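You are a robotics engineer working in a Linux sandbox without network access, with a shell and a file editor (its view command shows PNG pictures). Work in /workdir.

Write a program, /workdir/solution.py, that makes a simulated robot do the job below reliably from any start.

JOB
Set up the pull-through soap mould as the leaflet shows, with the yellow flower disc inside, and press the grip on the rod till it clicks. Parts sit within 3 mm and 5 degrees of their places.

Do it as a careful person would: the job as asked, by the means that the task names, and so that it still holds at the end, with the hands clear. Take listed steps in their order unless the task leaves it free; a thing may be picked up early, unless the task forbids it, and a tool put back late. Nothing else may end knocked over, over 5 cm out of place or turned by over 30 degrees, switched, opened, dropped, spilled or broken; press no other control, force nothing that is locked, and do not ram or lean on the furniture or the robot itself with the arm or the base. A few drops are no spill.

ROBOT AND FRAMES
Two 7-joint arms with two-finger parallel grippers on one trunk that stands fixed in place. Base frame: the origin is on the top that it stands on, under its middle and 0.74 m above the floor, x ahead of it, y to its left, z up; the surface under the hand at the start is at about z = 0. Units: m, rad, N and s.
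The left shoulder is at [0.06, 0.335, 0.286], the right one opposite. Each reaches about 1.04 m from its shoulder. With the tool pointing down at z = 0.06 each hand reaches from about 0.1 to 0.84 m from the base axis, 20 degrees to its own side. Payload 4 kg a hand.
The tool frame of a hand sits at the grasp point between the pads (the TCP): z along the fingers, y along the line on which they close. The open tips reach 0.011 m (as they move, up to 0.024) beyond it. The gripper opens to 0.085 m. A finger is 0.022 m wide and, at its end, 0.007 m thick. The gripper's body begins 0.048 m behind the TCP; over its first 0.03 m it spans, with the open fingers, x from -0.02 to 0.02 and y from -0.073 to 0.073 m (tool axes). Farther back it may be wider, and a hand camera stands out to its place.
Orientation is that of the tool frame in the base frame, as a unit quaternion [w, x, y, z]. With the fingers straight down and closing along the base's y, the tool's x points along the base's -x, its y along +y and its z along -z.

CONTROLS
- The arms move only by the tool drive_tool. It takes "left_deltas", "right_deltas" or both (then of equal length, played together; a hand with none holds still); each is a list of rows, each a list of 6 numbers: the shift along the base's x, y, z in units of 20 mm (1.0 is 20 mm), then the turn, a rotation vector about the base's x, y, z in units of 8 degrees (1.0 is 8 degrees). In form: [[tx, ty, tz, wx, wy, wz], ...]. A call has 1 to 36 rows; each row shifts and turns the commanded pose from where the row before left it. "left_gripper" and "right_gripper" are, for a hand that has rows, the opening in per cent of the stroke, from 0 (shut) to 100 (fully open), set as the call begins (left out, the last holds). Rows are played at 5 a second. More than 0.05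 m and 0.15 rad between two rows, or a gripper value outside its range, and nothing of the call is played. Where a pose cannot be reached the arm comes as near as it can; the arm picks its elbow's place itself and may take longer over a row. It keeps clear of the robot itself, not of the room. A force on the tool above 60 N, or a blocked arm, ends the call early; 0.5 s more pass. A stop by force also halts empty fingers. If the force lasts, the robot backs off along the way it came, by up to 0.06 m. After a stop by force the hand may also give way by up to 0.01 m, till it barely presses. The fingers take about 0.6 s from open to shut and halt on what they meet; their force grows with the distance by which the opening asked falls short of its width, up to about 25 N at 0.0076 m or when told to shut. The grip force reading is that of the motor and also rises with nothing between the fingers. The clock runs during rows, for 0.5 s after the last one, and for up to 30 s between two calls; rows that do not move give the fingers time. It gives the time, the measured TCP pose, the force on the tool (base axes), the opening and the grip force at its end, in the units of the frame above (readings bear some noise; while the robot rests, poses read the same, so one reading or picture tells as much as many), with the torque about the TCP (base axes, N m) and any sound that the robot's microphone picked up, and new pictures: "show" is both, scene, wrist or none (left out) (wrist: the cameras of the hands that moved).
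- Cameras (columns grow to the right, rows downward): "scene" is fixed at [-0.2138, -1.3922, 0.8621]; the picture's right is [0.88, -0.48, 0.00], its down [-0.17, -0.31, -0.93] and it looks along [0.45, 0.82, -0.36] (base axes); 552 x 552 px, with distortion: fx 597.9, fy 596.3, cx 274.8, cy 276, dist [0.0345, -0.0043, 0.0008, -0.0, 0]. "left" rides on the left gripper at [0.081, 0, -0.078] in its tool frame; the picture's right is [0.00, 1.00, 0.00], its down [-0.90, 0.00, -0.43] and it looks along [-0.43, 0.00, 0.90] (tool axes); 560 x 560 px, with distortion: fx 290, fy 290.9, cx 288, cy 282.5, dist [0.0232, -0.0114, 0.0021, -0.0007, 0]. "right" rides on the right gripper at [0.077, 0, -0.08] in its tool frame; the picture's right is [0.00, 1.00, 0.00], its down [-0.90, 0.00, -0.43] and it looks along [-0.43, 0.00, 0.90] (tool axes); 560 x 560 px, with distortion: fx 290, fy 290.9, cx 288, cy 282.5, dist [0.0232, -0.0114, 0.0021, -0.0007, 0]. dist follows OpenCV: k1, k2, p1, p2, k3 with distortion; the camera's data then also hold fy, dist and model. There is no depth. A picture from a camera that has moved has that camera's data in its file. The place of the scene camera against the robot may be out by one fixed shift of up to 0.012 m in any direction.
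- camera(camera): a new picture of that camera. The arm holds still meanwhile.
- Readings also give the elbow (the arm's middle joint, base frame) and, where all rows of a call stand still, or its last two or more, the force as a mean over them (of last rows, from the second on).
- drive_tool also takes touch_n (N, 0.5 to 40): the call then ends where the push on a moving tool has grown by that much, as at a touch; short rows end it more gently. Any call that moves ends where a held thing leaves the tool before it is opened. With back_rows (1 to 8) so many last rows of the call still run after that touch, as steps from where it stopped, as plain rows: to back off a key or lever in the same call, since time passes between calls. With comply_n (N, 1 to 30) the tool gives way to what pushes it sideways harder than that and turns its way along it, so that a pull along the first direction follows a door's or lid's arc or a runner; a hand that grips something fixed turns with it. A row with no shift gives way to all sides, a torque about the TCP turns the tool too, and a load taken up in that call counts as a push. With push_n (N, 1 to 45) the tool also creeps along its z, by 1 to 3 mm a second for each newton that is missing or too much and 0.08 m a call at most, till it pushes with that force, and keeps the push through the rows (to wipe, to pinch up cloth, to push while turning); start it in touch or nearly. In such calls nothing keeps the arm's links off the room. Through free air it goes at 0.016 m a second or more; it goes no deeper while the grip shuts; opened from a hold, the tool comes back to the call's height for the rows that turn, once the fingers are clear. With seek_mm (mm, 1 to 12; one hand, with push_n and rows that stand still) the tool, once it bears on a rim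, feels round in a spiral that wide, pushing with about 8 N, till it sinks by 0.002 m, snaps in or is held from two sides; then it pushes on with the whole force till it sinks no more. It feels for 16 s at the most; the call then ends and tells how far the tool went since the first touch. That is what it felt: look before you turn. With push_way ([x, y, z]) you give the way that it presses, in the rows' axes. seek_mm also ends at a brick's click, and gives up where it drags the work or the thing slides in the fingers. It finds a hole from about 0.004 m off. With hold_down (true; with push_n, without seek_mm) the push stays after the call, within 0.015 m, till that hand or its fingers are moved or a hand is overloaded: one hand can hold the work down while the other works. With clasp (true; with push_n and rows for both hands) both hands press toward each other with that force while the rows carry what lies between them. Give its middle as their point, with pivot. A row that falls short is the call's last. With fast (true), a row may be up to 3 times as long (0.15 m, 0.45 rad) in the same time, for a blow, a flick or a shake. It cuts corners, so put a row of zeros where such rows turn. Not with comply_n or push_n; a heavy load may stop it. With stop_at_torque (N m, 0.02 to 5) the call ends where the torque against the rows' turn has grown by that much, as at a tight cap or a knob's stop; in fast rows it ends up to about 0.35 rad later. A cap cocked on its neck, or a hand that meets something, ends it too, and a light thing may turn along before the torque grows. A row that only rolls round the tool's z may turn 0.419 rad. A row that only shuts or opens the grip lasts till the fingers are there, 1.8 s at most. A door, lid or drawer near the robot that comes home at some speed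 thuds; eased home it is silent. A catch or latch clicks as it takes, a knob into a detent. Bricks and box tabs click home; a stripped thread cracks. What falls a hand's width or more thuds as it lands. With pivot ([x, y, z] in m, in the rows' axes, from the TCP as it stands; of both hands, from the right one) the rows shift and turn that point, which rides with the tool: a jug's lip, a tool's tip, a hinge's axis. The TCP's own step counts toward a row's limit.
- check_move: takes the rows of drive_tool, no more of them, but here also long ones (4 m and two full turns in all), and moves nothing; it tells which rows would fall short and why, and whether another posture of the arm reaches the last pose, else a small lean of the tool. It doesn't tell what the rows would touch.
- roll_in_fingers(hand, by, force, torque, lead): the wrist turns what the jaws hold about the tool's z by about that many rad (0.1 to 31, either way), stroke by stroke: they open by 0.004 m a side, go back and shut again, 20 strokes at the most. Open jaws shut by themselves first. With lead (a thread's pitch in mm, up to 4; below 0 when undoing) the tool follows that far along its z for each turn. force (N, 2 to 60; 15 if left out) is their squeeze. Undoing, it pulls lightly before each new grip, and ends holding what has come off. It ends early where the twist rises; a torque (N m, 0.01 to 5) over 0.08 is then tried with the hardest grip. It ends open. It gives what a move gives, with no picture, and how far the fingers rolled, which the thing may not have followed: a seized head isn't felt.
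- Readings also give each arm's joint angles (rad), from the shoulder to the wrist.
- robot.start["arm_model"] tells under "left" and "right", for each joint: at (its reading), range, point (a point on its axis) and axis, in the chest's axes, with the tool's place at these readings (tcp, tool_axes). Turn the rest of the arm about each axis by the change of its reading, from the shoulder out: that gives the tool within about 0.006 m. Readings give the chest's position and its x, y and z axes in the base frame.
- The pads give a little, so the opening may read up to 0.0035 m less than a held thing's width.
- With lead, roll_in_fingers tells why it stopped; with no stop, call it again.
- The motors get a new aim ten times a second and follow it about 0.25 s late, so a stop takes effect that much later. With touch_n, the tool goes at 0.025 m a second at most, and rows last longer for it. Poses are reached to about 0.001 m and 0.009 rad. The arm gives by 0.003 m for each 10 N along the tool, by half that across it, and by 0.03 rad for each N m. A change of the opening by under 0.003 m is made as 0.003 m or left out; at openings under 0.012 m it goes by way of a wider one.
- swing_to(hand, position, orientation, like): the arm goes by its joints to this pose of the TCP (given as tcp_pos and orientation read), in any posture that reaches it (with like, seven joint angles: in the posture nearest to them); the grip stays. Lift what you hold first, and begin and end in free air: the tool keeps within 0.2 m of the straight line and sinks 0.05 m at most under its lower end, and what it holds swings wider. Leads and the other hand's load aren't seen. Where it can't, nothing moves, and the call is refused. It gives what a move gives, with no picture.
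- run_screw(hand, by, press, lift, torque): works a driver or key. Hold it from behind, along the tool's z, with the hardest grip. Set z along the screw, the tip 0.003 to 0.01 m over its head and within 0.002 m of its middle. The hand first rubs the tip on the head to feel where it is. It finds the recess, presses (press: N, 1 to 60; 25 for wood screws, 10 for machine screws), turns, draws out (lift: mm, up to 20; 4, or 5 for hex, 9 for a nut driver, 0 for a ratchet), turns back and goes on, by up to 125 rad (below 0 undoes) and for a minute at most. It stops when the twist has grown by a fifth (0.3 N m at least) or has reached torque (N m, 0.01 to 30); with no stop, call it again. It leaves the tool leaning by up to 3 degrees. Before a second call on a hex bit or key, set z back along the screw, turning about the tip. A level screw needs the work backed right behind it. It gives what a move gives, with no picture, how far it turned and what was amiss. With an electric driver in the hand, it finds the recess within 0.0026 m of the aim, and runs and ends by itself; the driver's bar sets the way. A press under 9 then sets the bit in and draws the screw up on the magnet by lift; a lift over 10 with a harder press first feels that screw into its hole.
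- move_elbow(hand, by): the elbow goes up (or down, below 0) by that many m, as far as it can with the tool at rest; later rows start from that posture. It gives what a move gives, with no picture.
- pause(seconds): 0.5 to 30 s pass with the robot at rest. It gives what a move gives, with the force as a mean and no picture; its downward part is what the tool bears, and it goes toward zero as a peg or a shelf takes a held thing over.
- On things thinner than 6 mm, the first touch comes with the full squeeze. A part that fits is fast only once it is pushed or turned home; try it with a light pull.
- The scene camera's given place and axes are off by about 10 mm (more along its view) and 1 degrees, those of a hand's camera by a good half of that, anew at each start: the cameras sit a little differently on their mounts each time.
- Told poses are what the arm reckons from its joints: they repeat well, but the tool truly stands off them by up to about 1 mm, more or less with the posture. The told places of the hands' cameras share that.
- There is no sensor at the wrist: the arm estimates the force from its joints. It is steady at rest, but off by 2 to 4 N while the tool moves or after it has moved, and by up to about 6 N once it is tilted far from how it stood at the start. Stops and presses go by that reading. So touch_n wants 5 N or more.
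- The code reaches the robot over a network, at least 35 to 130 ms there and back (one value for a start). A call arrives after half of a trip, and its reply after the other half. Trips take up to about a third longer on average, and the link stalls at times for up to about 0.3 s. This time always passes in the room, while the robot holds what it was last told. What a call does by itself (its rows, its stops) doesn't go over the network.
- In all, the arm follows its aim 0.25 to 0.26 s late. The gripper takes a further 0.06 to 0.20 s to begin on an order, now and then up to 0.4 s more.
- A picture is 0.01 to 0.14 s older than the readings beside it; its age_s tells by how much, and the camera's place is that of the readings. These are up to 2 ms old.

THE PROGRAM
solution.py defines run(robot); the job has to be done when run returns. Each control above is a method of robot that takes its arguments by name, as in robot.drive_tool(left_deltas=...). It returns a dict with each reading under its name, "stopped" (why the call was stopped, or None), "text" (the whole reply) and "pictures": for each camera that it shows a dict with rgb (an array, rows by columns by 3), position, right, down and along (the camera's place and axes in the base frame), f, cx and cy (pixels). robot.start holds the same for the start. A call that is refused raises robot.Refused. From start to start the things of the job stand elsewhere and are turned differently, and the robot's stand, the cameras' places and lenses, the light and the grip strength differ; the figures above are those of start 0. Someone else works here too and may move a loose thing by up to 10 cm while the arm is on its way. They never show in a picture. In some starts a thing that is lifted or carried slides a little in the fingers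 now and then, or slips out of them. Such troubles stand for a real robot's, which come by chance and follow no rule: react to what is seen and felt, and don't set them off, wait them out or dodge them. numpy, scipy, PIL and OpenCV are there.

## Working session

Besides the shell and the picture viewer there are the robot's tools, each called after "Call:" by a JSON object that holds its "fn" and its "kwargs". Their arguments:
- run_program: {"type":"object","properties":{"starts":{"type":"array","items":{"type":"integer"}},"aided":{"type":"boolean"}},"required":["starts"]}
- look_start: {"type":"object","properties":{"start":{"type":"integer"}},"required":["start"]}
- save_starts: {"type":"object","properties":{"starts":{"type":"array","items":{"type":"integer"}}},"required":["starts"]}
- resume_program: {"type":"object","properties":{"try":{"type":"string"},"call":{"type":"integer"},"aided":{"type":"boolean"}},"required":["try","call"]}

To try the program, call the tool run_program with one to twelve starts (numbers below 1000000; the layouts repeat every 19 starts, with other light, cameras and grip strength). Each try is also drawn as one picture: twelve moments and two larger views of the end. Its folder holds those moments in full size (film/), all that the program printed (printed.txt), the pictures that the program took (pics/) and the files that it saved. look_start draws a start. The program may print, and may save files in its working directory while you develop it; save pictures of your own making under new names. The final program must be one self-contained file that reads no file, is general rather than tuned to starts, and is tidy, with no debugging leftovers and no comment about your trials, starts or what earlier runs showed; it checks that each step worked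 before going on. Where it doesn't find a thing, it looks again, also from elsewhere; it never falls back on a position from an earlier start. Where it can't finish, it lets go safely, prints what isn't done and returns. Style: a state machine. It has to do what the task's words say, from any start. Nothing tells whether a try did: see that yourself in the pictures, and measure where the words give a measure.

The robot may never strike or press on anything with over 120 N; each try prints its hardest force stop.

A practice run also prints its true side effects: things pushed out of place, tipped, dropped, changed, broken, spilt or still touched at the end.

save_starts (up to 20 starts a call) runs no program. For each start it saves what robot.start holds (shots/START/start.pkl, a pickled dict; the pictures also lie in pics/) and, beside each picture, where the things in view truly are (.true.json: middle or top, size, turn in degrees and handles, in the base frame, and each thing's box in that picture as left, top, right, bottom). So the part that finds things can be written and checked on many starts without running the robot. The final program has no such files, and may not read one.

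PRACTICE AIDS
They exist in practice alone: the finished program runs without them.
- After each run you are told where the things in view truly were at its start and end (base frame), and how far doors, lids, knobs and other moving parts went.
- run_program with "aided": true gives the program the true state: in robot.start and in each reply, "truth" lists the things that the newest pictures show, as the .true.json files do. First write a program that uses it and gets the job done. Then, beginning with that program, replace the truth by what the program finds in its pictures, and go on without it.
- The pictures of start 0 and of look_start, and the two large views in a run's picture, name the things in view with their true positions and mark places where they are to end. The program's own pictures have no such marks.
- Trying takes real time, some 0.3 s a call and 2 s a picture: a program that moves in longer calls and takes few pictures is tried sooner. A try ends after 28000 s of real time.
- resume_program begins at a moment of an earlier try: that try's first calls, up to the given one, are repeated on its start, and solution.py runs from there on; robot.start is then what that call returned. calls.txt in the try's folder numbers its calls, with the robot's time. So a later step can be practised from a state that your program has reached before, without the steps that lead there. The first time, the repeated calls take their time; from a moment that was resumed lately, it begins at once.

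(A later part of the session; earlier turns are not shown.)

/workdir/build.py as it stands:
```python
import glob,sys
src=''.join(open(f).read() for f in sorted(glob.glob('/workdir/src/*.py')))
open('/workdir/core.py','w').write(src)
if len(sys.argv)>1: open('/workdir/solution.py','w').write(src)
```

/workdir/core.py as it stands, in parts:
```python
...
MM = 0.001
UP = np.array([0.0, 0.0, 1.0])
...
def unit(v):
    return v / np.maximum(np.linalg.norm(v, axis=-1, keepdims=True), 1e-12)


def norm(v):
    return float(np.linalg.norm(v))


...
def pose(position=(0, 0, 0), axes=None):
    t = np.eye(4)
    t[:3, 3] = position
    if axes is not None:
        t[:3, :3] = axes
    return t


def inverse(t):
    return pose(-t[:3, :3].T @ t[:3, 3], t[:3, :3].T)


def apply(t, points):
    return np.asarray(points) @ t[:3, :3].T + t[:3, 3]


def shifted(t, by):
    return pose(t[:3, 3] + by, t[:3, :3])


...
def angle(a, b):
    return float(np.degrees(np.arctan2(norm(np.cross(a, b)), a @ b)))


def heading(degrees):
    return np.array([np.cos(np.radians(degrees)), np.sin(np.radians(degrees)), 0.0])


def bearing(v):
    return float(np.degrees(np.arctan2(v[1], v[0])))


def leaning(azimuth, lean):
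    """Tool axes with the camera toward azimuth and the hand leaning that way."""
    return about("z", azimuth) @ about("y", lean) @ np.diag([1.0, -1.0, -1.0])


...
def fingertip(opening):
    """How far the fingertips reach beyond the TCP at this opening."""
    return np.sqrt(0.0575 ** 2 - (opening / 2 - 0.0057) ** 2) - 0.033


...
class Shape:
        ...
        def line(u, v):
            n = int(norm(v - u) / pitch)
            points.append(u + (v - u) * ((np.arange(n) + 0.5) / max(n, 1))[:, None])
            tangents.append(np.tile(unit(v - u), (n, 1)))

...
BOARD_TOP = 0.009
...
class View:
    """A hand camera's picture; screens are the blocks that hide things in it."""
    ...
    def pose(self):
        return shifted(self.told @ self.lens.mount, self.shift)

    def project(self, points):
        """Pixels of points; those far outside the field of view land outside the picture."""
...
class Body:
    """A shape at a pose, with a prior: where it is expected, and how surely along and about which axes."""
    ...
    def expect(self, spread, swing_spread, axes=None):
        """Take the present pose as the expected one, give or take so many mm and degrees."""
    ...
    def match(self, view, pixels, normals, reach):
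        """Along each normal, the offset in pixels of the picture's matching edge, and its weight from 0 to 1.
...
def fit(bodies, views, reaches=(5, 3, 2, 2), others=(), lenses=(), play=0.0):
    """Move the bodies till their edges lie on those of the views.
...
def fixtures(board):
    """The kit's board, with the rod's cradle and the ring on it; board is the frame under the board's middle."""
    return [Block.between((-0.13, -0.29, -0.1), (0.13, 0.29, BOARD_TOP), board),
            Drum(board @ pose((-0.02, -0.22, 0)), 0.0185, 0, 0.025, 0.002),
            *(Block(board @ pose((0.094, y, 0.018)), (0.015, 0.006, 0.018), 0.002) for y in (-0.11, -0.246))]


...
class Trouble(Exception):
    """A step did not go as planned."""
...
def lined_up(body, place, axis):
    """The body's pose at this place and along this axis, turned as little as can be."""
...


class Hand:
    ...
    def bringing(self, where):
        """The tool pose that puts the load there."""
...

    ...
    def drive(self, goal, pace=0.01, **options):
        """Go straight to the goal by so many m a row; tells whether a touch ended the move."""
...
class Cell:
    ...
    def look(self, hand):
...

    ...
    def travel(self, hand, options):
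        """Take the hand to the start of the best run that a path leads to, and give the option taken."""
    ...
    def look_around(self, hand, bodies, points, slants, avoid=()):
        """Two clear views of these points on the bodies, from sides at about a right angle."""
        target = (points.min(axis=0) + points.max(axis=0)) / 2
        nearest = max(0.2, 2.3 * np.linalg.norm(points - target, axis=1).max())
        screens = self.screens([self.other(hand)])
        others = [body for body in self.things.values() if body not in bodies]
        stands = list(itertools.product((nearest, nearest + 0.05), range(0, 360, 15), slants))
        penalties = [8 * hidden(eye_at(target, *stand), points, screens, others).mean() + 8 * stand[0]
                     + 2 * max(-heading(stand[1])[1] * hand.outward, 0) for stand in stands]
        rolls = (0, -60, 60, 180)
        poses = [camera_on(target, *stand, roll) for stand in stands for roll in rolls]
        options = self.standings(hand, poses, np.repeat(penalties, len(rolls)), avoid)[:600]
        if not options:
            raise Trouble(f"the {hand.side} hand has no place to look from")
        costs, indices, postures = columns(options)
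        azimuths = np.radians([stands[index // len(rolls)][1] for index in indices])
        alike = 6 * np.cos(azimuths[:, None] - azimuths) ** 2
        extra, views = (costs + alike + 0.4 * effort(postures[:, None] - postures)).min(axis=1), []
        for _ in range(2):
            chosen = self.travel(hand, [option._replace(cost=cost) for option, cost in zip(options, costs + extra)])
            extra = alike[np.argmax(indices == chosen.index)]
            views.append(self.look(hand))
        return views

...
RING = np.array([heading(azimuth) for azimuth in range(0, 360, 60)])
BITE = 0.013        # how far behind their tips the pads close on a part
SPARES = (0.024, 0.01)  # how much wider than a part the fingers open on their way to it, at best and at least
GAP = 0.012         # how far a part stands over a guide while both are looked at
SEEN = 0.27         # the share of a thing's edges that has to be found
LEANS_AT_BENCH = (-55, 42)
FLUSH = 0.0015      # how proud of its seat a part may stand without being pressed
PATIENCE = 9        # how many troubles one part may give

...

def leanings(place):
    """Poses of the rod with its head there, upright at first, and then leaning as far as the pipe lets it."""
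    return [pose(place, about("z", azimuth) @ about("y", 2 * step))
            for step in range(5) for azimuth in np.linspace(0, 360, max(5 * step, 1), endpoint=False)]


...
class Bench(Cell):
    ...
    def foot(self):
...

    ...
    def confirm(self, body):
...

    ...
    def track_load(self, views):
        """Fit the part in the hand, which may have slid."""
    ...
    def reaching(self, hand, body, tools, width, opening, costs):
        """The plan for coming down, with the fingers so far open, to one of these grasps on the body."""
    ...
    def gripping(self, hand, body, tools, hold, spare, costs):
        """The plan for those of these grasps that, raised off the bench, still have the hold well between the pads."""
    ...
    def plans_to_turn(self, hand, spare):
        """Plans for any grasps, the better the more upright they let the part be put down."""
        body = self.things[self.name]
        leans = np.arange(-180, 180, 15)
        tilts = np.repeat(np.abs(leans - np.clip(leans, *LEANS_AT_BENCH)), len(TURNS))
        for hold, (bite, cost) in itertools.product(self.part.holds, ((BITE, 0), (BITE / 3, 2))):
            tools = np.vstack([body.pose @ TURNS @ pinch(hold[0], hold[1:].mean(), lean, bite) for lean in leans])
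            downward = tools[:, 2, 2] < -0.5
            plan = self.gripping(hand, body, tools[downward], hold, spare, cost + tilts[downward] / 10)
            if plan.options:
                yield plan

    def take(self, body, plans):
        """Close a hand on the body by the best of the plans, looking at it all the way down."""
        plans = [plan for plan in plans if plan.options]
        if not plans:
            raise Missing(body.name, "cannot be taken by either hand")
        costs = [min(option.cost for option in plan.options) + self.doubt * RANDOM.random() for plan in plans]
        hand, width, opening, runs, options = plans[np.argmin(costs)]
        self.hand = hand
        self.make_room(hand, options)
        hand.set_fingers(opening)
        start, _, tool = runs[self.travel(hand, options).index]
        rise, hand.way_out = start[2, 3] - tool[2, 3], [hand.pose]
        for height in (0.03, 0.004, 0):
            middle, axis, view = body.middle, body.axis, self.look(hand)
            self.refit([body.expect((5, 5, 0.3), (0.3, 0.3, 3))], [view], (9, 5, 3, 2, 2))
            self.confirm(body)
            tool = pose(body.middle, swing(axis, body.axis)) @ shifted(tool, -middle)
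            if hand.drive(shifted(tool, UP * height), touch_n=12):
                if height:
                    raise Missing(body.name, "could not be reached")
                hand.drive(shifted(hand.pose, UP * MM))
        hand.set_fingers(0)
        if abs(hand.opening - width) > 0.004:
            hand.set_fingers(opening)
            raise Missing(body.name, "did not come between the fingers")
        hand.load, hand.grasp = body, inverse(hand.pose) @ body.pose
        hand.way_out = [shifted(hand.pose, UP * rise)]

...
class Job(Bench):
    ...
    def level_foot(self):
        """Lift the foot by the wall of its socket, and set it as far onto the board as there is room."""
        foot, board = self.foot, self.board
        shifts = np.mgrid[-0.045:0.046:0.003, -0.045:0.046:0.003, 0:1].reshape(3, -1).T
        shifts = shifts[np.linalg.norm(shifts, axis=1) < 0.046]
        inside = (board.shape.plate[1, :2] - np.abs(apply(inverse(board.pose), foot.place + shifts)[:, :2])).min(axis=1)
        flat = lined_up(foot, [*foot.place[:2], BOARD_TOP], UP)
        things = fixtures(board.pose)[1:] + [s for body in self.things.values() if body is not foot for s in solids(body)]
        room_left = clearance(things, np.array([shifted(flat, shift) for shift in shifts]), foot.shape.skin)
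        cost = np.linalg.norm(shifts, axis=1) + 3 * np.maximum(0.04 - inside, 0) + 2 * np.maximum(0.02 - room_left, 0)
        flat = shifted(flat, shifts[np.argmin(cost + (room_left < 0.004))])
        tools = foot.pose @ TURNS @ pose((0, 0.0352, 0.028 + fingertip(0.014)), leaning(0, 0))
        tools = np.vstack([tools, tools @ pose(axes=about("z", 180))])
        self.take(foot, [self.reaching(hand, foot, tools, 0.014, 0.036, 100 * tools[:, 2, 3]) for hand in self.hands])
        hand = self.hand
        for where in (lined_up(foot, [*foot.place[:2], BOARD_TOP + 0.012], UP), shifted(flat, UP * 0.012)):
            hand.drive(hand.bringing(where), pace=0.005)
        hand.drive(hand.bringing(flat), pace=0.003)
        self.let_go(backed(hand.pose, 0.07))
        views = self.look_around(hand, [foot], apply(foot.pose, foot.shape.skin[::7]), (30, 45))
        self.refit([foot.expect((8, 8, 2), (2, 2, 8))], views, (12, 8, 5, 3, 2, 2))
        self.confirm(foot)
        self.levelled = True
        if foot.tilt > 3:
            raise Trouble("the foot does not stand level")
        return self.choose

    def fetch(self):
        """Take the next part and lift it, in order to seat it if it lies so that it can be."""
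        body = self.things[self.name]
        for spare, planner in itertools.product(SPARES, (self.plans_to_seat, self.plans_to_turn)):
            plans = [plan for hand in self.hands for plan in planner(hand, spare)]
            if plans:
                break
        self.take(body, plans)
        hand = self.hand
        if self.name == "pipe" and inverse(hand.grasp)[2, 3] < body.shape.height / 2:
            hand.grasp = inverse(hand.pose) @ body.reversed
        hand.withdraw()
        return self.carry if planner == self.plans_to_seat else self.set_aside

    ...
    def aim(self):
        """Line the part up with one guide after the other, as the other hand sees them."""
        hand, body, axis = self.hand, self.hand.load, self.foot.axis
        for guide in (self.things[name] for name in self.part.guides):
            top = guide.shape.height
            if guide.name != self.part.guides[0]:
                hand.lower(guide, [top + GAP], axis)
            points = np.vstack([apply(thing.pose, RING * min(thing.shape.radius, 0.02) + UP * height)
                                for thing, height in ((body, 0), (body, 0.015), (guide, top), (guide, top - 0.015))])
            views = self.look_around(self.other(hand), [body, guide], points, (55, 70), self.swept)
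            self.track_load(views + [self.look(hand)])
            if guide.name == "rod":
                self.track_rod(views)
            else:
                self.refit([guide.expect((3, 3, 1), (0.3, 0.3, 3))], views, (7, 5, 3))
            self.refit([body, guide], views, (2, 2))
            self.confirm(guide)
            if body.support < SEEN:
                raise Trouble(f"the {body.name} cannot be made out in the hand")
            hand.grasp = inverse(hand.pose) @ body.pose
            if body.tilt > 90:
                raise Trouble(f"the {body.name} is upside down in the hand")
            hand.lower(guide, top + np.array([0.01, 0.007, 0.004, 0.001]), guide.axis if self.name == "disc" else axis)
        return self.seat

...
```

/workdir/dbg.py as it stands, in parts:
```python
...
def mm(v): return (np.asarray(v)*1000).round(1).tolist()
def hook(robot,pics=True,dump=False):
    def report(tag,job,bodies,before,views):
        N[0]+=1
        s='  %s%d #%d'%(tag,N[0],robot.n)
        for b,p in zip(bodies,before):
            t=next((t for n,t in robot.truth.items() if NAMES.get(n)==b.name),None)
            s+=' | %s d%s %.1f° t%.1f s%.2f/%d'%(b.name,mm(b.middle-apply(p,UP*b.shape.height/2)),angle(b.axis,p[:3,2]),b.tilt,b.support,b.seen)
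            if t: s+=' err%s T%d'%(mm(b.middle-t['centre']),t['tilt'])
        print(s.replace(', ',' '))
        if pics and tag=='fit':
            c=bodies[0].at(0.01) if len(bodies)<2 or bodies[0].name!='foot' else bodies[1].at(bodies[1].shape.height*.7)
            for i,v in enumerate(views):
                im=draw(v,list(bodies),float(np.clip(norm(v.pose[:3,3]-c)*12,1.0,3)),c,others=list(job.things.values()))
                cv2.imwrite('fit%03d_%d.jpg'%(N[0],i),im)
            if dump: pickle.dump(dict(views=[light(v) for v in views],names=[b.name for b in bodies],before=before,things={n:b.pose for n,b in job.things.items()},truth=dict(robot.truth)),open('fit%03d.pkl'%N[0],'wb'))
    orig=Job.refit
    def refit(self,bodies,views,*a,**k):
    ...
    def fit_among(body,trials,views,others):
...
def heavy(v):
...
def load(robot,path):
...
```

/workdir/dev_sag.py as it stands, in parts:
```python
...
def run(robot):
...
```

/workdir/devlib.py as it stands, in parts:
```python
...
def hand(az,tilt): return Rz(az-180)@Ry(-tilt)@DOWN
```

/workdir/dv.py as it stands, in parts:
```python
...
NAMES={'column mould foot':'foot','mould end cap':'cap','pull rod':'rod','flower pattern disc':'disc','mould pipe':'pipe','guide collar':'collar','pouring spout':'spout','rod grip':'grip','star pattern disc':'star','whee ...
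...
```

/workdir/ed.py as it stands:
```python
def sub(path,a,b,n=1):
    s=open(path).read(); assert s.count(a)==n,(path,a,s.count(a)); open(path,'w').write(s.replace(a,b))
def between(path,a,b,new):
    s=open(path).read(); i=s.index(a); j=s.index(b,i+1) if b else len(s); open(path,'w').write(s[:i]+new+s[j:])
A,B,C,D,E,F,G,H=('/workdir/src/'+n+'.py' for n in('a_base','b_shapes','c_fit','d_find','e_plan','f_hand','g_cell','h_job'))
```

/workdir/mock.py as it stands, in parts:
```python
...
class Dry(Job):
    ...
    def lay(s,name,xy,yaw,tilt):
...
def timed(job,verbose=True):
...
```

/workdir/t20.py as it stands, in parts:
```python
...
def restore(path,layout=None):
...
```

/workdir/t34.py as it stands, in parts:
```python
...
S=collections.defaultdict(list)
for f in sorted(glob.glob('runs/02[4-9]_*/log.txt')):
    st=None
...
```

```bash
cd /workdir && cp -r src src_029 && python3 - <<'EOF'
from ed import *
sub(H,'''def leanings(place):''','''def nudges(body):
    """Poses to which a thing may have been nudged on the bench, the unchanged one first."""
    ways = np.vstack([np.zeros(3), RING, 2 * RING, RING + np.roll(RING, 1, axis=0)])
    return [shifted(body.pose, 0.007 * way) for way in ways]


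def leanings(place):''')
sub(H,'''            self.refit([body.expect((5, 5, 0.3), (0.3, 0.3, 3))], [view], (9, 5, 3, 2, 2))
            self.confirm(body)
''','''            self.refit([body.expect((5, 5, 0.3), (0.3, 0.3, 3))], [view], (9, 5, 3, 2, 2))
            if body.support < SURE and height > 0.01:
                fit_among(body, nudges(body), [view], self.things.values())
            self.confirm(body)
''')
sub(H,'''SEEN = 0.27         # the share of a thing's edges that has to be found
''','''SEEN, SURE = 0.27, 0.45     # the share of a thing's edges that has to be found, and that leaves no doubt
''')
sub(H,'''    def take(self, body, plans):''','''    def plans_by_ends(self, hand, spare):
        """Plans for closing on both ends of the grip, as when it has rolled against something."""
        body = self.things[self.name]
        if self.name == "grip" and abs(body.tilt - 90) < 15:
            length, across = body.shape.height, np.cross(body.axis, UP)
            place = body.middle + UP * (fingertip(length) - BITE / 2)
            tools = np.array([pose(place + across * aside, leaning(bearing(across) + turn, 0))
                              for turn in (0, 180) for aside in np.linspace(-0.006, 0.006, 5)])
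            yield self.reaching(hand, body, tools, length, length + spare, 0)

    def take(self, body, plans):''')
sub(H,'''        for spare, planner in itertools.product(SPARES, (self.plans_to_seat, self.plans_to_turn)):
            plans = [plan for hand in self.hands for plan in planner(hand, spare)]
''','''        for spare, planner in itertools.product(SPARES, (self.plans_to_seat, self.plans_to_turn, self.plans_by_ends)):
            plans = [plan for hand in self.hands for plan in planner(hand, spare) if plan.options]
''')
sub(H,'''            plan = self.gripping(hand, body, tools[downward], hold, spare, cost + tilts[downward] / 10)
            if plan.options:
                yield plan
''','''            yield self.gripping(hand, body, tools[downward], hold, spare, cost + tilts[downward] / 10)
''')
sub(H,'''            self.track_load(views + [self.look(hand)])
''','''            self.track_load(views + [self.look(hand)])
            if body.support < SEEN:
                raise Trouble(f"the {body.name} cannot be made out in the hand")
''')
sub(H,'''            self.confirm(guide)
            if body.support < SEEN:
                raise Trouble(f"the {body.name} cannot be made out in the hand")
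''','''            self.confirm(guide)
''')
sub(H,"0.028 + fingertip(0.014)","0.0265 + fingertip(0.014)")
sub(H,'''        for where in (lined_up(foot, [*foot.place[:2], BOARD_TOP + 0.012], UP), shifted(flat, UP * 0.012)):
            hand.drive(hand.bringing(where), pace=0.005)
''','''        against_sag = unit(UP - SAG * heading(bearing(foot.place - hand.pose[:3, 3])))
        for place in (foot.place, flat[:3, 3]):
            hand.drive(hand.bringing(lined_up(foot, [*place[:2], BOARD_TOP + 0.015], against_sag)), pace=0.005)
''')
sub(H,'''PATIENCE = 9 ''','''SAG = 0.08          # by how many rad the heavy foot sags when it is held by one side
PATIENCE = 9 ''')
sub(G,'''            chosen = self.travel(hand, [option._replace(cost=cost) for option, cost in zip(options, costs + extra)])
            extra = alike[np.argmax(indices == chosen.index)]
''','''            ranked = [option._replace(cost=cost) for option, cost in zip(options, costs + extra) if np.isfinite(cost)]
            extra = alike[np.argmax(indices == self.travel(hand, ranked).index)]
''')
sub(G,'''        alike = 6 * np.cos(azimuths[:, None] - azimuths) ** 2
''','''        cosines = np.abs(np.cos(azimuths[:, None] - azimuths))
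        alike = np.where(cosines < 0.9, 6 * cosines ** 2, np.inf)
''')
EOF
python3 build.py; export OMP_NUM_THREADS=1 OPENBLAS_NUM_THREADS=1; cat > t35.py <<'EOF'
from dbg import *
import glob,re
for f in sorted(glob.glob('runs/02[4-9]_*/log.txt')):
    L=open(f).read().split('\n')
    for i,l in enumerate(L):
        if l.startswith('== fetch'):
            l=next((x for x in L[i+1:i+6] if x.startswith(('  fit','=='))),'')
            m=re.match(r'  fit(\d+) .* s([\d.]+)/',l)
            if m and float(m[2])<0.47:
                try: d=pickle.load(open(f.replace('log.txt','fit%03d.pkl'%int(m[1])),'rb'))
                except Exception as e: continue
                name=d['names'][0]; views=[heavy(v) for v in d['views']]; things={n:Body(n,p) for n,p in d['things'].items()}; b=things[name]; b.pose=d['before'][0]
                t=next((t for n,t in d['truth'].items() if NAMES.get(n)==name),None)
                fit([b.expect((5,5,.3),(.3,.3,3))],views,(9,5,3,2,2),things.values(),play=1.5*MM); s0=b.support; e0=mm(b.middle-t['centre']); t0=time.time()
                fit_among(b,nudges(b),views,things.values())
                print(f.split('/')[1],name,'%.2f'%s0,e0,'-> %.2f'%b.support,mm(b.middle-t['centre']),'%.1fs'%(time.time()-t0))
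EOF
python3 t35.py
```

```text
024_start10 grip 0.44 [-1.7, 1.3, -0.3] -> 0.45 [-1.8, 1.4, -0.4] 0.1s
024_start10 grip 0.43 [-1.6, 0.7, -0.6] -> 0.42 [-1.7, 0.6, -0.6] 0.1s
024_start2 grip 0.41 [0.2, -0.3, 0.2] -> 0.40 [0.3, -0.4, 0.2] 0.1s
024_start2 grip 0.44 [-0.5, -0.6, 0.4] -> 0.43 [-0.4, -0.7, 0.4] 0.1s
024_start2 grip 0.36 [0.1, -0.1, 0.0] -> 0.36 [0.1, -0.1, 0.0] 0.1s
024_start2 grip 0.38 [0.2, -1.1, -0.1] -> 0.38 [0.1, -1.0, -0.0] 0.1s
024_start5 grip 0.45 [-0.3, 0.7, 0.8] -> 0.45 [-0.4, 0.7, 0.8] 0.1s
024_start5 grip 0.46 [0.1, 0.7, 1.1] -> 0.46 [0.0, 0.7, 1.1] 0.1s
024_start7 rod 0.66 [0.3, -2.0, 0.1] -> 0.66 [0.3, -2.2, 0.1] 0.2s
027_start15 rod 0.71 [-0.6, -1.8, 0.8] -> 0.70 [-0.7, -1.8, 0.7] 0.1s
027_start8 rod 0.43 [0.1, -0.3, -0.2] -> 0.62 [-1.0, 5.2, 0.0] 0.1s
028_start58 rod 0.50 [-0.0, -1.0, 2.3] -> 0.58 [-0.2, -0.3, 2.4] 0.1s
028_start63 rod 0.51 [0.3, -0.1, -2.4] -> 0.52 [0.2, 0.2, -2.3] 0.1s
028_start68 rod 0.57 [-0.4, 0.4, -0.2] -> 0.56 [-0.5, 0.4, -0.1] 0.1s
028_start68 rod 0.46 [-0.9, 0.7, 2.1] -> 0.54 [-1.3, -6.6, 1.8] 0.1s
029_start58 cap 0.28 [-7.0, -1.2, 0.1] -> 0.62 [-0.3, -0.3, 0.1] 0.2s
029_start78 rod 0.45 [-0.8, 0.4, -0.1] -> 0.45 [-6.7, 2.6, -0.2] 0.1s
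029_start78 rod 0.39 [-0.9, 1.4, -0.4] -> 0.40 [-4.3, 6.8, -0.5] 0.1s
029_start86 grip 0.46 [0.0, -0.6, -0.5] -> 0.46 [0.1, -0.5, -0.5] 0.1s
```

```bash
cd /workdir && python3 - <<'EOF'
from ed import *
sub(H,'''            if body.support < SURE and height > 0.01:''','''            if body.support < SURE and height > 0.01 and body.name != "rod":''')
EOF
python3 build.py; export OMP_NUM_THREADS=1 OPENBLAS_NUM_THREADS=1; cat > t36.py <<'EOF'
from t20 import *
job,st=restore('runs/029_start63/s0342.pkl'); print(st,job.lost,job.stack)
job.lost=[]; job.doubt=1; job.checked=True
post=fixtures(job.board.pose)[2]
b=job.lay('grip',np.array([0.424,-0.027+0.0035,0]),-7,90); job.things['grip']=b; print(mm(b.middle), mm(apply(job.board.pose,np.array([0.094,-0.11,0]))))
job.name='grip'
for h in job.hands:
    for f in (job.plans_to_seat,job.plans_to_turn,job.plans_by_ends):
        print(h.side,f.__name__,[len(p.options) for p in f(h,0.024)])
log=timed(job); job.run(job.choose); print(log)
EOF
python3 t36.py 2>&1 | grep -v "^   step" | tail -30; cat runs/029_start63/pics/395_right.json | head -30; ls runs/029_start63/film
```

```text
recover ['grip'] ['cap', 'rod', 'disc', 'pipe', 'collar', 'spout']
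Traceback (most recent call last):
  File "/workdir/t36.py", line 5, in <module>
    b=job.lay('grip',np.array([0.424,-0.027+0.0035,0]),-7,90); job.things['grip']=b; print(mm(b.middle), mm(apply(job.board.pose,np.array([0.094,-0.11,0]))))
                                                                                           ^^
NameError: name 'mm' is not defined. Did you mean: 'MM'?
{"position": [0.307, 0.0141, 0.3063], "right": [0.3417, 0.9398, -0.0021], "down": [0.8706, -0.3158, 0.3774], "along": [0.3541, -0.1308, -0.926], "f": 290.0, "cx": 288.0, "cy": 282.5, "fy": 290.9, "dist": [0.0232, -0.0114, 0.0021, -0.0007, 0], "model": "radial", "age_s": 0.028}00_0s.png
01_24s.png
02_94s.png
03_121s.png
04_162s.png
05_242s.png
06_310s.png
07_432s.png
08_539s.png
09_669s.png
10_938s.png
11_1039s.png
```

```bash
cd /workdir && export OMP_NUM_THREADS=1 OPENBLAS_NUM_THREADS=1; sed -i 's/^from t20 import \*/from t20 import *\nfrom dbg import mm/; s/-0.027+0.0035/-0.027/' t36.py; python3 t36.py 2>&1 | grep -v "^   step" | tail -30 | cut -c1-600
```

```text
recover ['grip'] ['cap', 'rod', 'disc', 'pipe', 'collar', 'spout']
[424.0, -27.0, 20.0] [423.4, -39.0, -0.2]
left plans_to_seat []
left plans_to_turn [0, 0]
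left plans_by_ends [0]
right plans_to_seat []
right plans_to_turn [0, 0]
right plans_by_ends [0]
fetch (grip): the grip cannot be taken by either hand
   settled grip 90 -> 82 [ 0.424 -0.027  0.02 ]
fetch (grip): the grip cannot be taken by either hand
   settled grip 82 -> 82 [ 0.424 -0.027  0.02 ]
fetch (grip): the grip cannot be taken by either hand
   settled grip 82 -> 82 [ 0.424 -0.027  0.02 ]
fetch (grip): the grip cannot be taken by either hand
   settled grip 82 -> 82 [ 0.424 -0.027  0.02 ]
fetch (grip): the grip cannot be taken by either hand
   settled grip 82 -> 82 [ 0.424 -0.027  0.02 ]
fetch (grip): the grip cannot be taken by either hand
   settled grip 82 -> 82 [ 0.424 -0.027  0.02 ]
fetch (grip): the grip cannot be taken by either hand
   settled grip 82 -> 82 [ 0.424 -0.027  0.02 ]
fetch (grip): the grip cannot be taken by either hand
   settled grip 82 -> 82 [ 0.424 -0.027  0.02 ]
fetch (grip): the grip cannot be taken by either hand
Not done: the grip.
['fetch/grip/r 1s', 'recover/grip/r 0s', 'fetch/grip/r 1s', 'recover/grip/r 0s', 'fetch/grip/r 1s', 'recover/grip/r 0s', 'fetch/grip/r 1s', 'recover/grip/r 0s', 'fetch/grip/r 1s', 'recover/grip/r 0s', 'fetch/grip/r 1s', 'recover/grip/r 0s', 'fetch/grip/r 1s', 'recover/grip/r 0s', 'fetch/grip/r 1s', 'recover/grip/r 0s', 'fetch/grip/r 1s', 'give_up/grip/r 0s']
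```

```bash
cd /workdir && export OMP_NUM_THREADS=1 OPENBLAS_NUM_THREADS=1; cat > t37.py <<'EOF'
from t20 import *
from dbg import mm
job,st=restore('runs/029_start63/s0342.pkl')
out=[]
for n in ('393','395','397'):
    p=json.load(open('runs/029_start63/pics/%s_right.json'%n)); p['rgb']=cv2.imread('runs/029_start63/pics/%s_right.png'%n)[...,::-1].copy()
    v=View(p,job.hands[1].lens,[])
    c=apply(job.board.pose,np.array([0.094,-0.11,0.02])); pc=v.project(c[None])[0]
    K=8; x0,y0=(pc-35).astype(int); im=cv2.resize(p['rgb'][y0:y0+70,x0:x0+70],None,fx=K,fy=K,interpolation=cv2.INTER_CUBIC)
    cs=np.array(list(itertools.product((-0.015,0.015),(-0.006,0.006),(0.009,0.036))))+[0.094,-0.11,0]
    for a,b in itertools.combinations(cs,2):
        if (a==b).sum()==2:
            q=(v.project(apply(job.board.pose,np.array([a,b])))-[x0,y0]+0.5)*K; cv2.line(im,tuple(q[0].astype(int)),tuple(q[1].astype(int)),(255,0,255),1)
    q=(v.project(np.array([[0.424,-0.027,0.02]]))-[x0,y0]+.5)*K; cv2.circle(im,tuple(q[0].astype(int)),4,(0,255,0),-1)
    out.append(im)
cv2.imwrite('v/a.png',np.hstack(out)[...,::-1])
EOF
python3 t37.py
```

```text
(no output)
```

View /workdir/v/a.png

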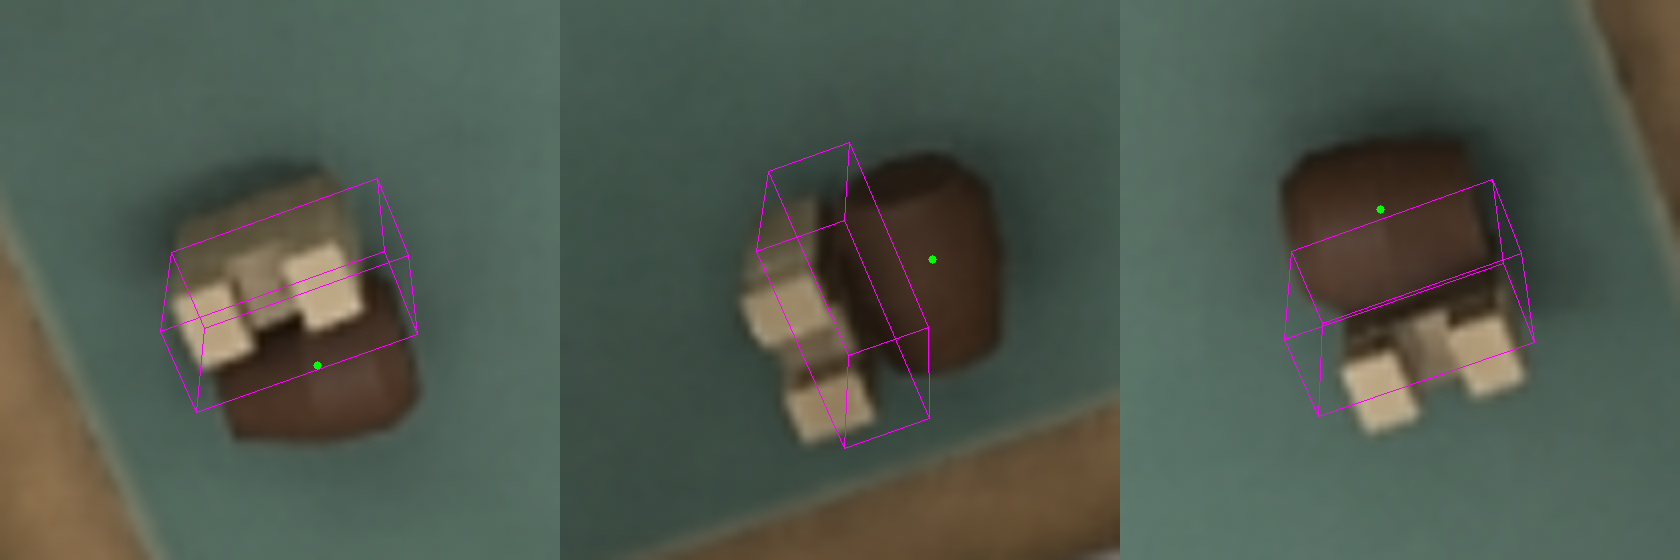

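```bash
cd /workdir && export OMP_NUM_THREADS=1 OPENBLAS_NUM_THREADS=1; cat > t37.py <<'EOF'
from t20 import *
from dbg import mm
import glob
rows=[]
for s in (63,75,78,83):
    pk=sorted(glob.glob('runs/029_start%d/s0*.pkl'%s)); job,st=restore(pk[1]); out=[]
    for y in (-0.117,-0.237,None):
        c=apply(job.board.pose,np.array([0.094,y,0.02] if y else [-0.02,-0.22,0.02])); C=[]
        for f in sorted(glob.glob('runs/029_start%d/pics/*t.json'%s)):
            p=json.load(open(f)); d=c-p['position']
            if angle(d,np.array(p['along']))<30 and d@p['along']>0 and int(f.split('/')[-1][:3])<130: C.append((norm(d),f,p))
        C.sort(key=lambda x:x[0])
        for _,f,p in (C[0],C[3]):
            p['rgb']=cv2.imread(f.replace('json','png'))[...,::-1].copy()
            v=View(p,job.hands['right' in f].lens,[]); pc=v.project(c[None])[0]; R=int(0.028*290/norm(c-p['position']))
            K=140/R; x0,y0=(pc-R).astype(int); im=cv2.resize(p['rgb'][y0:y0+2*R,x0:x0+2*R],(280,280),interpolation=cv2.INTER_CUBIC)
            if y:
                cs=np.array(list(itertools.product((-0.012,0.012),(-0.005,0.005),(0.009,0.036))))+[0.094,y,0]
                L=[(a,b) for a,b in itertools.combinations(cs,2) if (a==b).sum()==2]
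            else: L=[(np.array([-0.02,-0.22,z])+0.0185*heading(a),np.array([-0.02,-0.22,z])+0.0185*heading(a+15)) for a in range(0,360,15) for z in (0.009,0.025)]
            for a,b in L:
                q=(v.project(apply(job.board.pose,np.array([a,b])))-[x0,y0]+0.5)*K; cv2.line(im,tuple(q[0].astype(int)),tuple(q[1].astype(int)),(255,0,255),1)
            out.append(im)
    rows.append(np.hstack(out))
cv2.imwrite('v/a.png',np.vstack(rows)[...,::-1])
EOF
python3 t37.py
```

```text
(no output)
```

View /workdir/v/a.png

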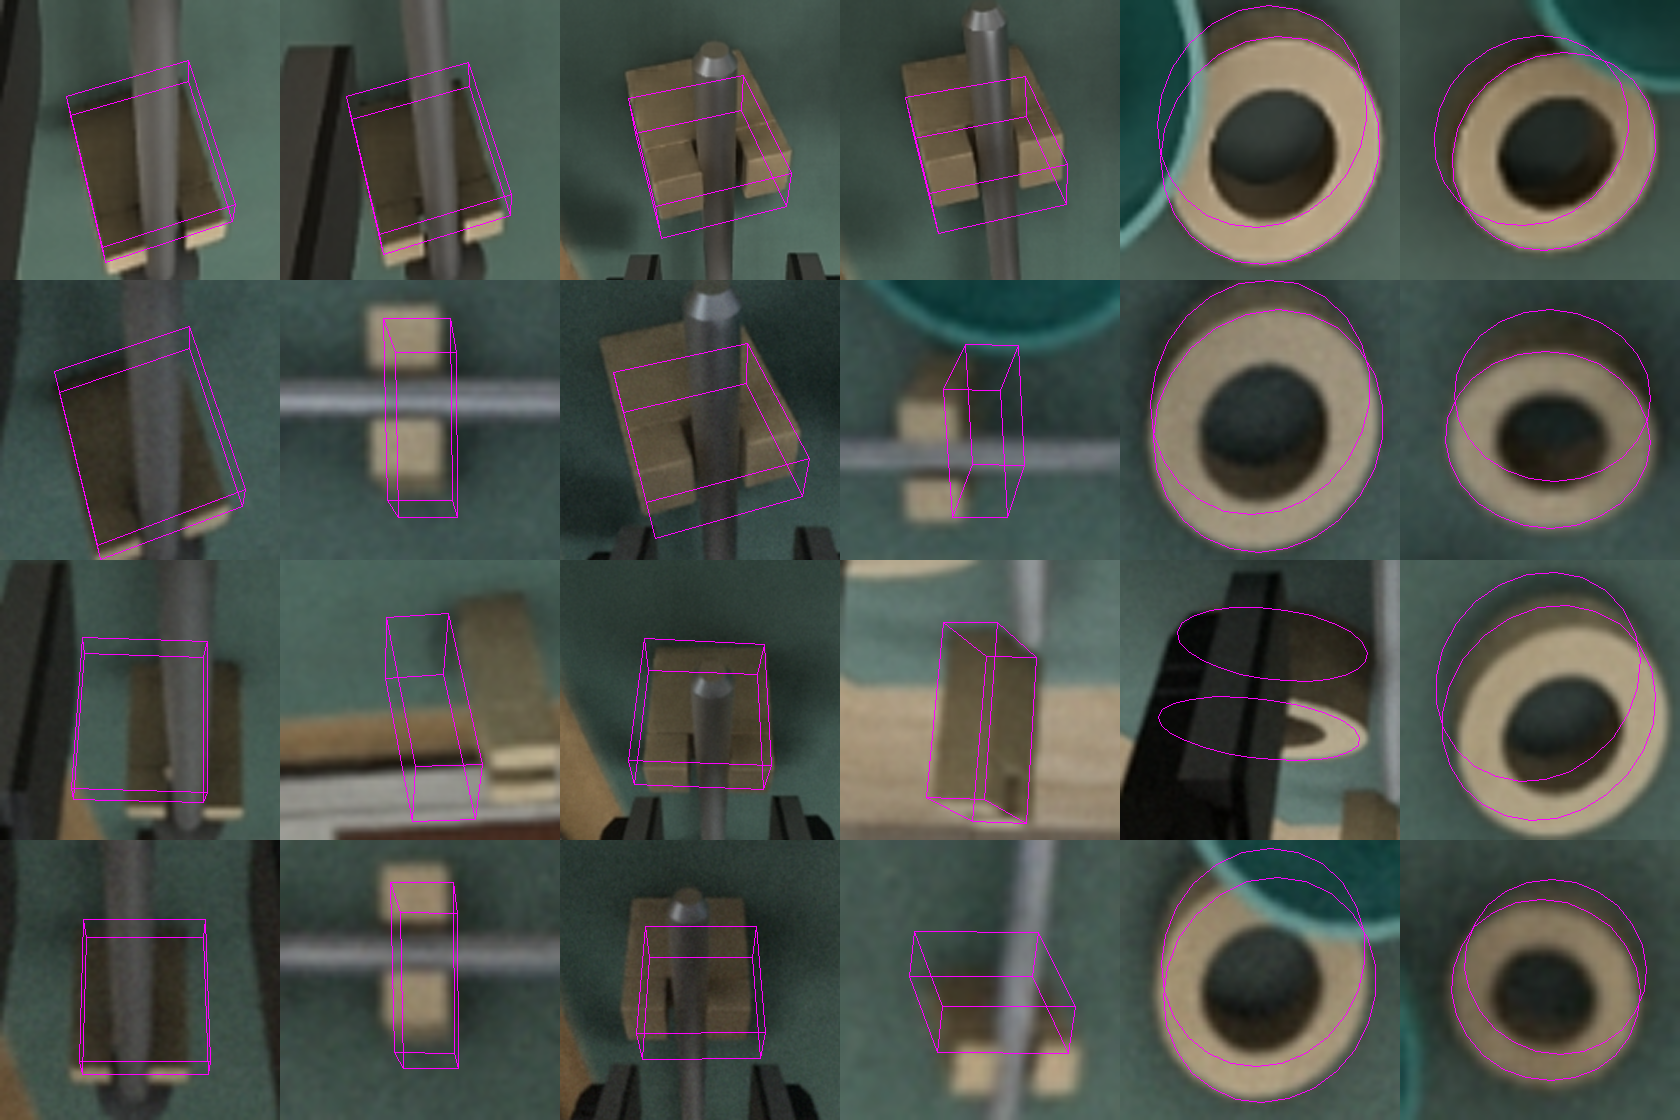

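```bash
cd /workdir && export OMP_NUM_THREADS=1 OPENBLAS_NUM_THREADS=1; cat > t38.py <<'EOF'
from dbg import *
import glob
for r in sorted(glob.glob('runs/02[789]_*')):
    pk=sorted(glob.glob(r+'/s0*.pkl')); fk=sorted(glob.glob(r+'/fit*.pkl'))
    if not pk or not fk: continue
    d=pickle.load(open(pk[0],'rb')); t=pickle.load(open(fk[0],'rb'))['truth']; b=t['column mould kit board']; B=d['board']
    rod=t['pull rod']
    print(r,mm(B[:3,3]-b['centre'])[:2],round(bearing(B[:3,0]),1),b['yaw']+90, 'tilt %.1f'%angle(B[:3,2],UP),'rod in board',mm(apply(inverse(B),np.array(rod['centre']))))
EOF
python3 t38.py; sed -n 1,155p src/d_find.py
```

```text
runs/027_start0 [-1.7, -0.1] -0.0 0.0 tilt 0.0 rod in board [95.7, -177.9, 32.1]
runs/027_start1 [-0.0, 1.5] 1.4 1.0 tilt 0.0 rod in board [93.6, -179.9, 32.2]
runs/027_start12 [0.7, -0.7] 0.2 0.0 tilt 0.0 rod in board [92.8, -177.5, 32.1]
runs/027_start15 [1.7, -1.2] -1.5 -1.0 tilt 0.0 rod in board [94.8, -175.4, 32.2]
runs/027_start17 [-0.1, -1.2] 0.6 1.0 tilt 0.0 rod in board [94.4, -177.8, 32.2]
runs/027_start3 [-0.8, 0.1] -0.9 -1.0 tilt 0.0 rod in board [94.7, -178.6, 32.2]
runs/027_start4 [-0.8, -0.5] -0.0 0.0 tilt 0.0 rod in board [95.0, -177.4, 32.2]
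runs/027_start8 [-0.9, -1.7] 0.3 0.0 tilt 0.0 rod in board [95.1, -176.7, 32.1]
runs/028_start58 [9.3, 0.4] 9.5 1.0 tilt 0.0 rod in board [58.3, -188.6, 32.0]
runs/028_start63 [-0.5, -1.0] 0.5 0.0 tilt 0.0 rod in board [94.0, -176.8, 32.2]
runs/028_start66 [-1.1, 0.6] 0.4 0.0 tilt 0.0 rod in board [96.0, -179.1, 32.2]
runs/028_start68 [0.5, 0.3] 0.1 0.0 tilt 0.0 rod in board [93.3, -178.4, 32.3]
runs/028_start70 [0.5, 0.4] 1.5 2.0 tilt 0.0 rod in board [94.0, -177.9, 32.3]
runs/028_start71 [0.0, 1.0] 0.3 0.0 tilt 0.0 rod in board [95.0, -178.5, 32.2]
runs/028_start72 [-1.6, 1.0] -0.7 -1.0 tilt 0.0 rod in board [95.8, -178.8, 32.2]
runs/028_start73 [1.3, -0.2] -3.7 -4.0 tilt 0.0 rod in board [92.2, -178.2, 32.2]
runs/028_start75 [-0.9, 0.1] -0.0 0.0 tilt 0.0 rod in board [94.9, -178.0, 32.2]
runs/029_start58 [9.9, 0.9] 9.5 1.0 tilt 0.0 rod in board [57.7, -189.0, 32.0]
runs/029_start63 [-0.5, -0.9] 0.5 0.0 tilt 0.0 rod in board [94.0, -177.0, 32.2]
runs/029_start68 [0.6, 0.2] 0.0 0.0 tilt 0.0 rod in board [93.3, -178.3, 32.3]
runs/029_start75 [-1.0, -0.1] 0.0 0.0 tilt 0.0 rod in board [94.9, -178.0, 32.2]
runs/029_start78 [15.8, -3.9] -3.7 -1.0 tilt 0.0 rod in board [87.4, -169.8, 32.0]
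runs/029_start81 [-1.2, 0.4] 0.2 0.0 tilt 0.0 rod in board [94.5, -178.7, 32.2]
runs/029_start83 [-1.9, 0.9] -0.0 0.0 tilt 0.0 rod in board [96.0, -178.8, 32.2]
runs/029_start86 [0.6, 0.6] 0.8 1.0 tilt 0.0 rod in board [93.9, -178.0, 32.2]


# ----------------------------------------------------------------------------
# Finding things
# ----------------------------------------------------------------------------

BENCH = ((0.04, 0.66), (-0.44, 0.68))
FOUND = 0.3         # the share of a thing's edges that has to show
# The tilts, in degrees, at which each thing can come to rest.
RESTS = {"cap": (0, 90, 180), "disc": (0, 20, 135, 180), "pipe": (0, 90), "collar": (0, 20, 90, 180),
         "spout": (0, 63, 180), "grip": (0, 82, 180)}


class Outline:
    """Tells how much of a thing's colour its outline takes in, less the other colours, at poses near a first one."""

    def __init__(self, body, views, votes, margin):
        self.shape, self.sights = body.shape, []
        for view, image in zip(views, votes):
            eye = view.pose[:3, 3]
            scale = view.matrix[0, 0] / norm(body.middle - eye)
            pixels = view.project(apply(body.pose, body.shape.skin))
            low = np.maximum(pixels.min(axis=0) - margin * scale, 0)
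            high = np.minimum(pixels.max(axis=0) + margin * scale, image.shape[::-1])
            if (high - low).min() > 5:
                step = np.sqrt((high - low).prod() / (5000 if body.name in ("rod", "board", "leaflet") else 700))
                grid = np.mgrid[low[0]:high[0]:step, low[1]:high[1]:step].reshape(2, -1).T
                weights = sample(image, grid[:, None])[:, 0] * (step / scale) ** 2
                if weights.any():
                    self.sights.append((eye, view.rays(grid[weights != 0]), weights[weights != 0]))

    def area(self, where):
        return sum(weights[np.isfinite(self.shape.hit(apply(inverse(where), eye), rays @ where[:3, :3]))].sum()
                   for eye, rays, weights in self.sights)

    def settle(self, body, step):
        """Slide and turn the body to the best pose, by first steps of so many m; gives the area.

        Only the rod may also rise and tip.
        """
        middle, first = body.middle, body.pose
        arm = max(body.shape.radius, body.shape.height / 2)
        count = 5 if body.name == "rod" else 2 if body.shape.plate is None and not round(body.tilt) % 180 else 3

        def placed(values):
            x, y, turn, z, tip = np.pad(values, (0, 5 - count))
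            return pose(middle + [x, y, z], rotation((turn * UP + tip * np.cross(UP, first[:3, 2])) / arm)) @ shifted(first, -middle)

        best = minimize(lambda x: -self.area(placed(x)), np.zeros(count), method="Nelder-Mead", options={
            "initial_simplex": step * np.eye(count + 1, count, -1), "xatol": step / 8, "fatol": np.inf, "maxfev": 25 * count})
        body.pose = placed(best.x)
        return -best.fun


def find_sheet(name, views):
    """The board or the leaflet, or None."""
    slope = about("y", LEAFLET_SLOPE * (name == "leaflet"))
    body = Body(name, pose((0.4, 0.1, 0), slope))
    outline = Outline(body, views, [view.votes(name) for view in views], 1.0)
    body.pose = max((pose(p, slope) for p in np.mgrid[0.2:0.7:0.1, -0.2:0.5:0.1, 0:1].reshape(3, -1).T), key=outline.area)
    if max(outline.settle(body, step) for step in (0.04, 0.01)) < 0.02:
        return None
    fit([body.expect((30, 30, 0.1), (0.01, 0.01, 5))], views, (12, 6, 3), play=0.008)
    return body


def attitudes(name):
    """The ways in which a thing may stand or lie, in groups that look alike."""
    if name == "foot":
        return [[about("z", yaw) for yaw in range(0, 90, 10)]]
    step = 12 if name == "pipe" else 30
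    return [[about("z", yaw) @ about("y", tilt) for yaw in range(0, 360 if tilt % 180 else 1, step)]
            for tilt in RESTS.get(name, (0,))]


def tally(views, images, places):
    """For each row of places, the mean of each view's image there, summed over the views."""
    chunks = np.array_split(places, len(places) // 30000 + 1)
    return np.concatenate([sum(sample(image, view.project(chunk)).mean(axis=1) for image, view in zip(images, views))
                           for chunk in chunks])


def spread(images, size):
    return [cv2.dilate(image, np.ones((size, size))) for image in images]


def guesses(name, views, votes, levels):
    """A few poses for each way of resting on the given levels at which the thing's colour fills its shape."""
    shape = SHAPES[name]
    grid = np.mgrid[slice(*BENCH[0], 0.005), slice(*BENCH[1], 0.005), 0:1].reshape(3, -1).T
    points = np.unique((shape.surface(0.012, 6, 0.003) - UP * shape.height / 2).round(3), axis=0)
    narrow, wide, found = spread(votes, 3), spread(votes, 15), []
    for group in attitudes(name):
        resting = -((shape.skin - UP * shape.height / 2) @ group[0].T)[:, 2].min() + 0.004 * (name == "foot")
        middles = np.vstack([grid + UP * (resting + level) for level in levels])
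        strength = tally(views, wide, middles[:, None])
        likely = np.argsort(-strength)[:900]
        middles = middles[likely[strength[likely] > 0]]
        if not len(middles):
            continue
        scores = np.array([tally(views, narrow, middles[:, None] + points @ axes.T) for axes in group])
        for _ in range(2):
            turn, place = np.unravel_index(scores.argmax(), scores.shape)
            if scores[turn, place] < -0.4 * len(views):
                break
            found.append(Body(name, pose(middles[place] - group[turn][:, 2] * shape.height / 2, group[turn])))
            near = np.linalg.norm(middles - middles[place], axis=1) < max(0.02, shape.height / 4)
            alike = np.array([axes[:, 2] @ group[turn][:, 2] > 0.5 for axes in group])
            scores[np.ix_(alike, near)] = -np.inf
    return found


def rod_guesses(views, votes):
    """Poses, lying or leaning and either way round, at which the rod would follow a streak in all views."""
    half = SHAPES["rod"].height / 2
    grid = np.mgrid[slice(*BENCH[0], 0.004), slice(*BENCH[1], 0.004), 0.003:0.08:0.004].reshape(3, -1).T
    likely = grid[np.argsort(-tally(views, spread(votes, 3), grid[:, None]))[:1000]]
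    middles, aims = RANDOM.choice(likely, (2, 30000)) + RANDOM.normal(0, MM, (2, 30000, 3))
    axes, found = unit(aims - middles), []
    lines = middles[:, None] + axes[:, None] * np.linspace(-half, half, 30)[:, None]
    scores = np.where(lines[..., 2].min(axis=1) > -0.003, tally(views, votes, lines), -np.inf)
    while scores.max() > 0 and len(found) < 6:
        middle, axis = middles[scores.argmax()], axes[scores.argmax()]
        found += [Body("rod", pose(middle - half * way, swing(UP, way))) for way in (axis, -axis)]
        scores[np.linalg.norm(np.cross(middles - middle, axis), axis=1) < 0.01] = -np.inf
    return found


def best_views(body, views, count):
    """The views that show most of the body."""
    points = apply(body.pose, body.shape.skin[::5])

    def merit(view):
        shown = view.within(view.project(points), 5) & ~view.hidden(points)
        return shown.mean() / norm(view.pose[:3, 3] - body.middle) ** 0.5

    return sorted(views, key=merit, reverse=True)[:count]


def sketches(name, views, others=(), levels=(0, BOARD_TOP)):
    """The likeliest poses of a thing by its colour and outline alone, best first."""
    votes = [view.votes(name, others) for view in views]
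    bodies = rod_guesses(views, votes) if name == "rod" else guesses(name, views, votes, levels)
    areas = [Outline(body, views, votes, 0.012).settle(body, 0.003 if name == "rod" else 0.006) for body in bodies]
    return [bodies[i] for i in np.argsort(areas)[::-1][:6] if areas[i] >= min(max(areas) / 2, max(areas) - 0.001)]


def find(name, views, others, fixed):
    """The thing as the views show it, on the bench and outside the fixed obstacles; or None."""
    trials = sketches(name, views, others)
    for body in trials:
        fit([body.expect((12, 12, 5), (15, 15, 15))], best_views(body, views, 4), (7, 5, 3, 2, 2), others, play=MM)
    possible = [body for body in trials if body.lowest > -0.003 and all(block.distance(body.middle) > 0 for block in fixed)]
    return max((body for body in possible if body.support > FOUND and body.evidence > 8), default=None,
               key=lambda body: body.evidence * (1.3 if body.tilt < 30 else 1))
```

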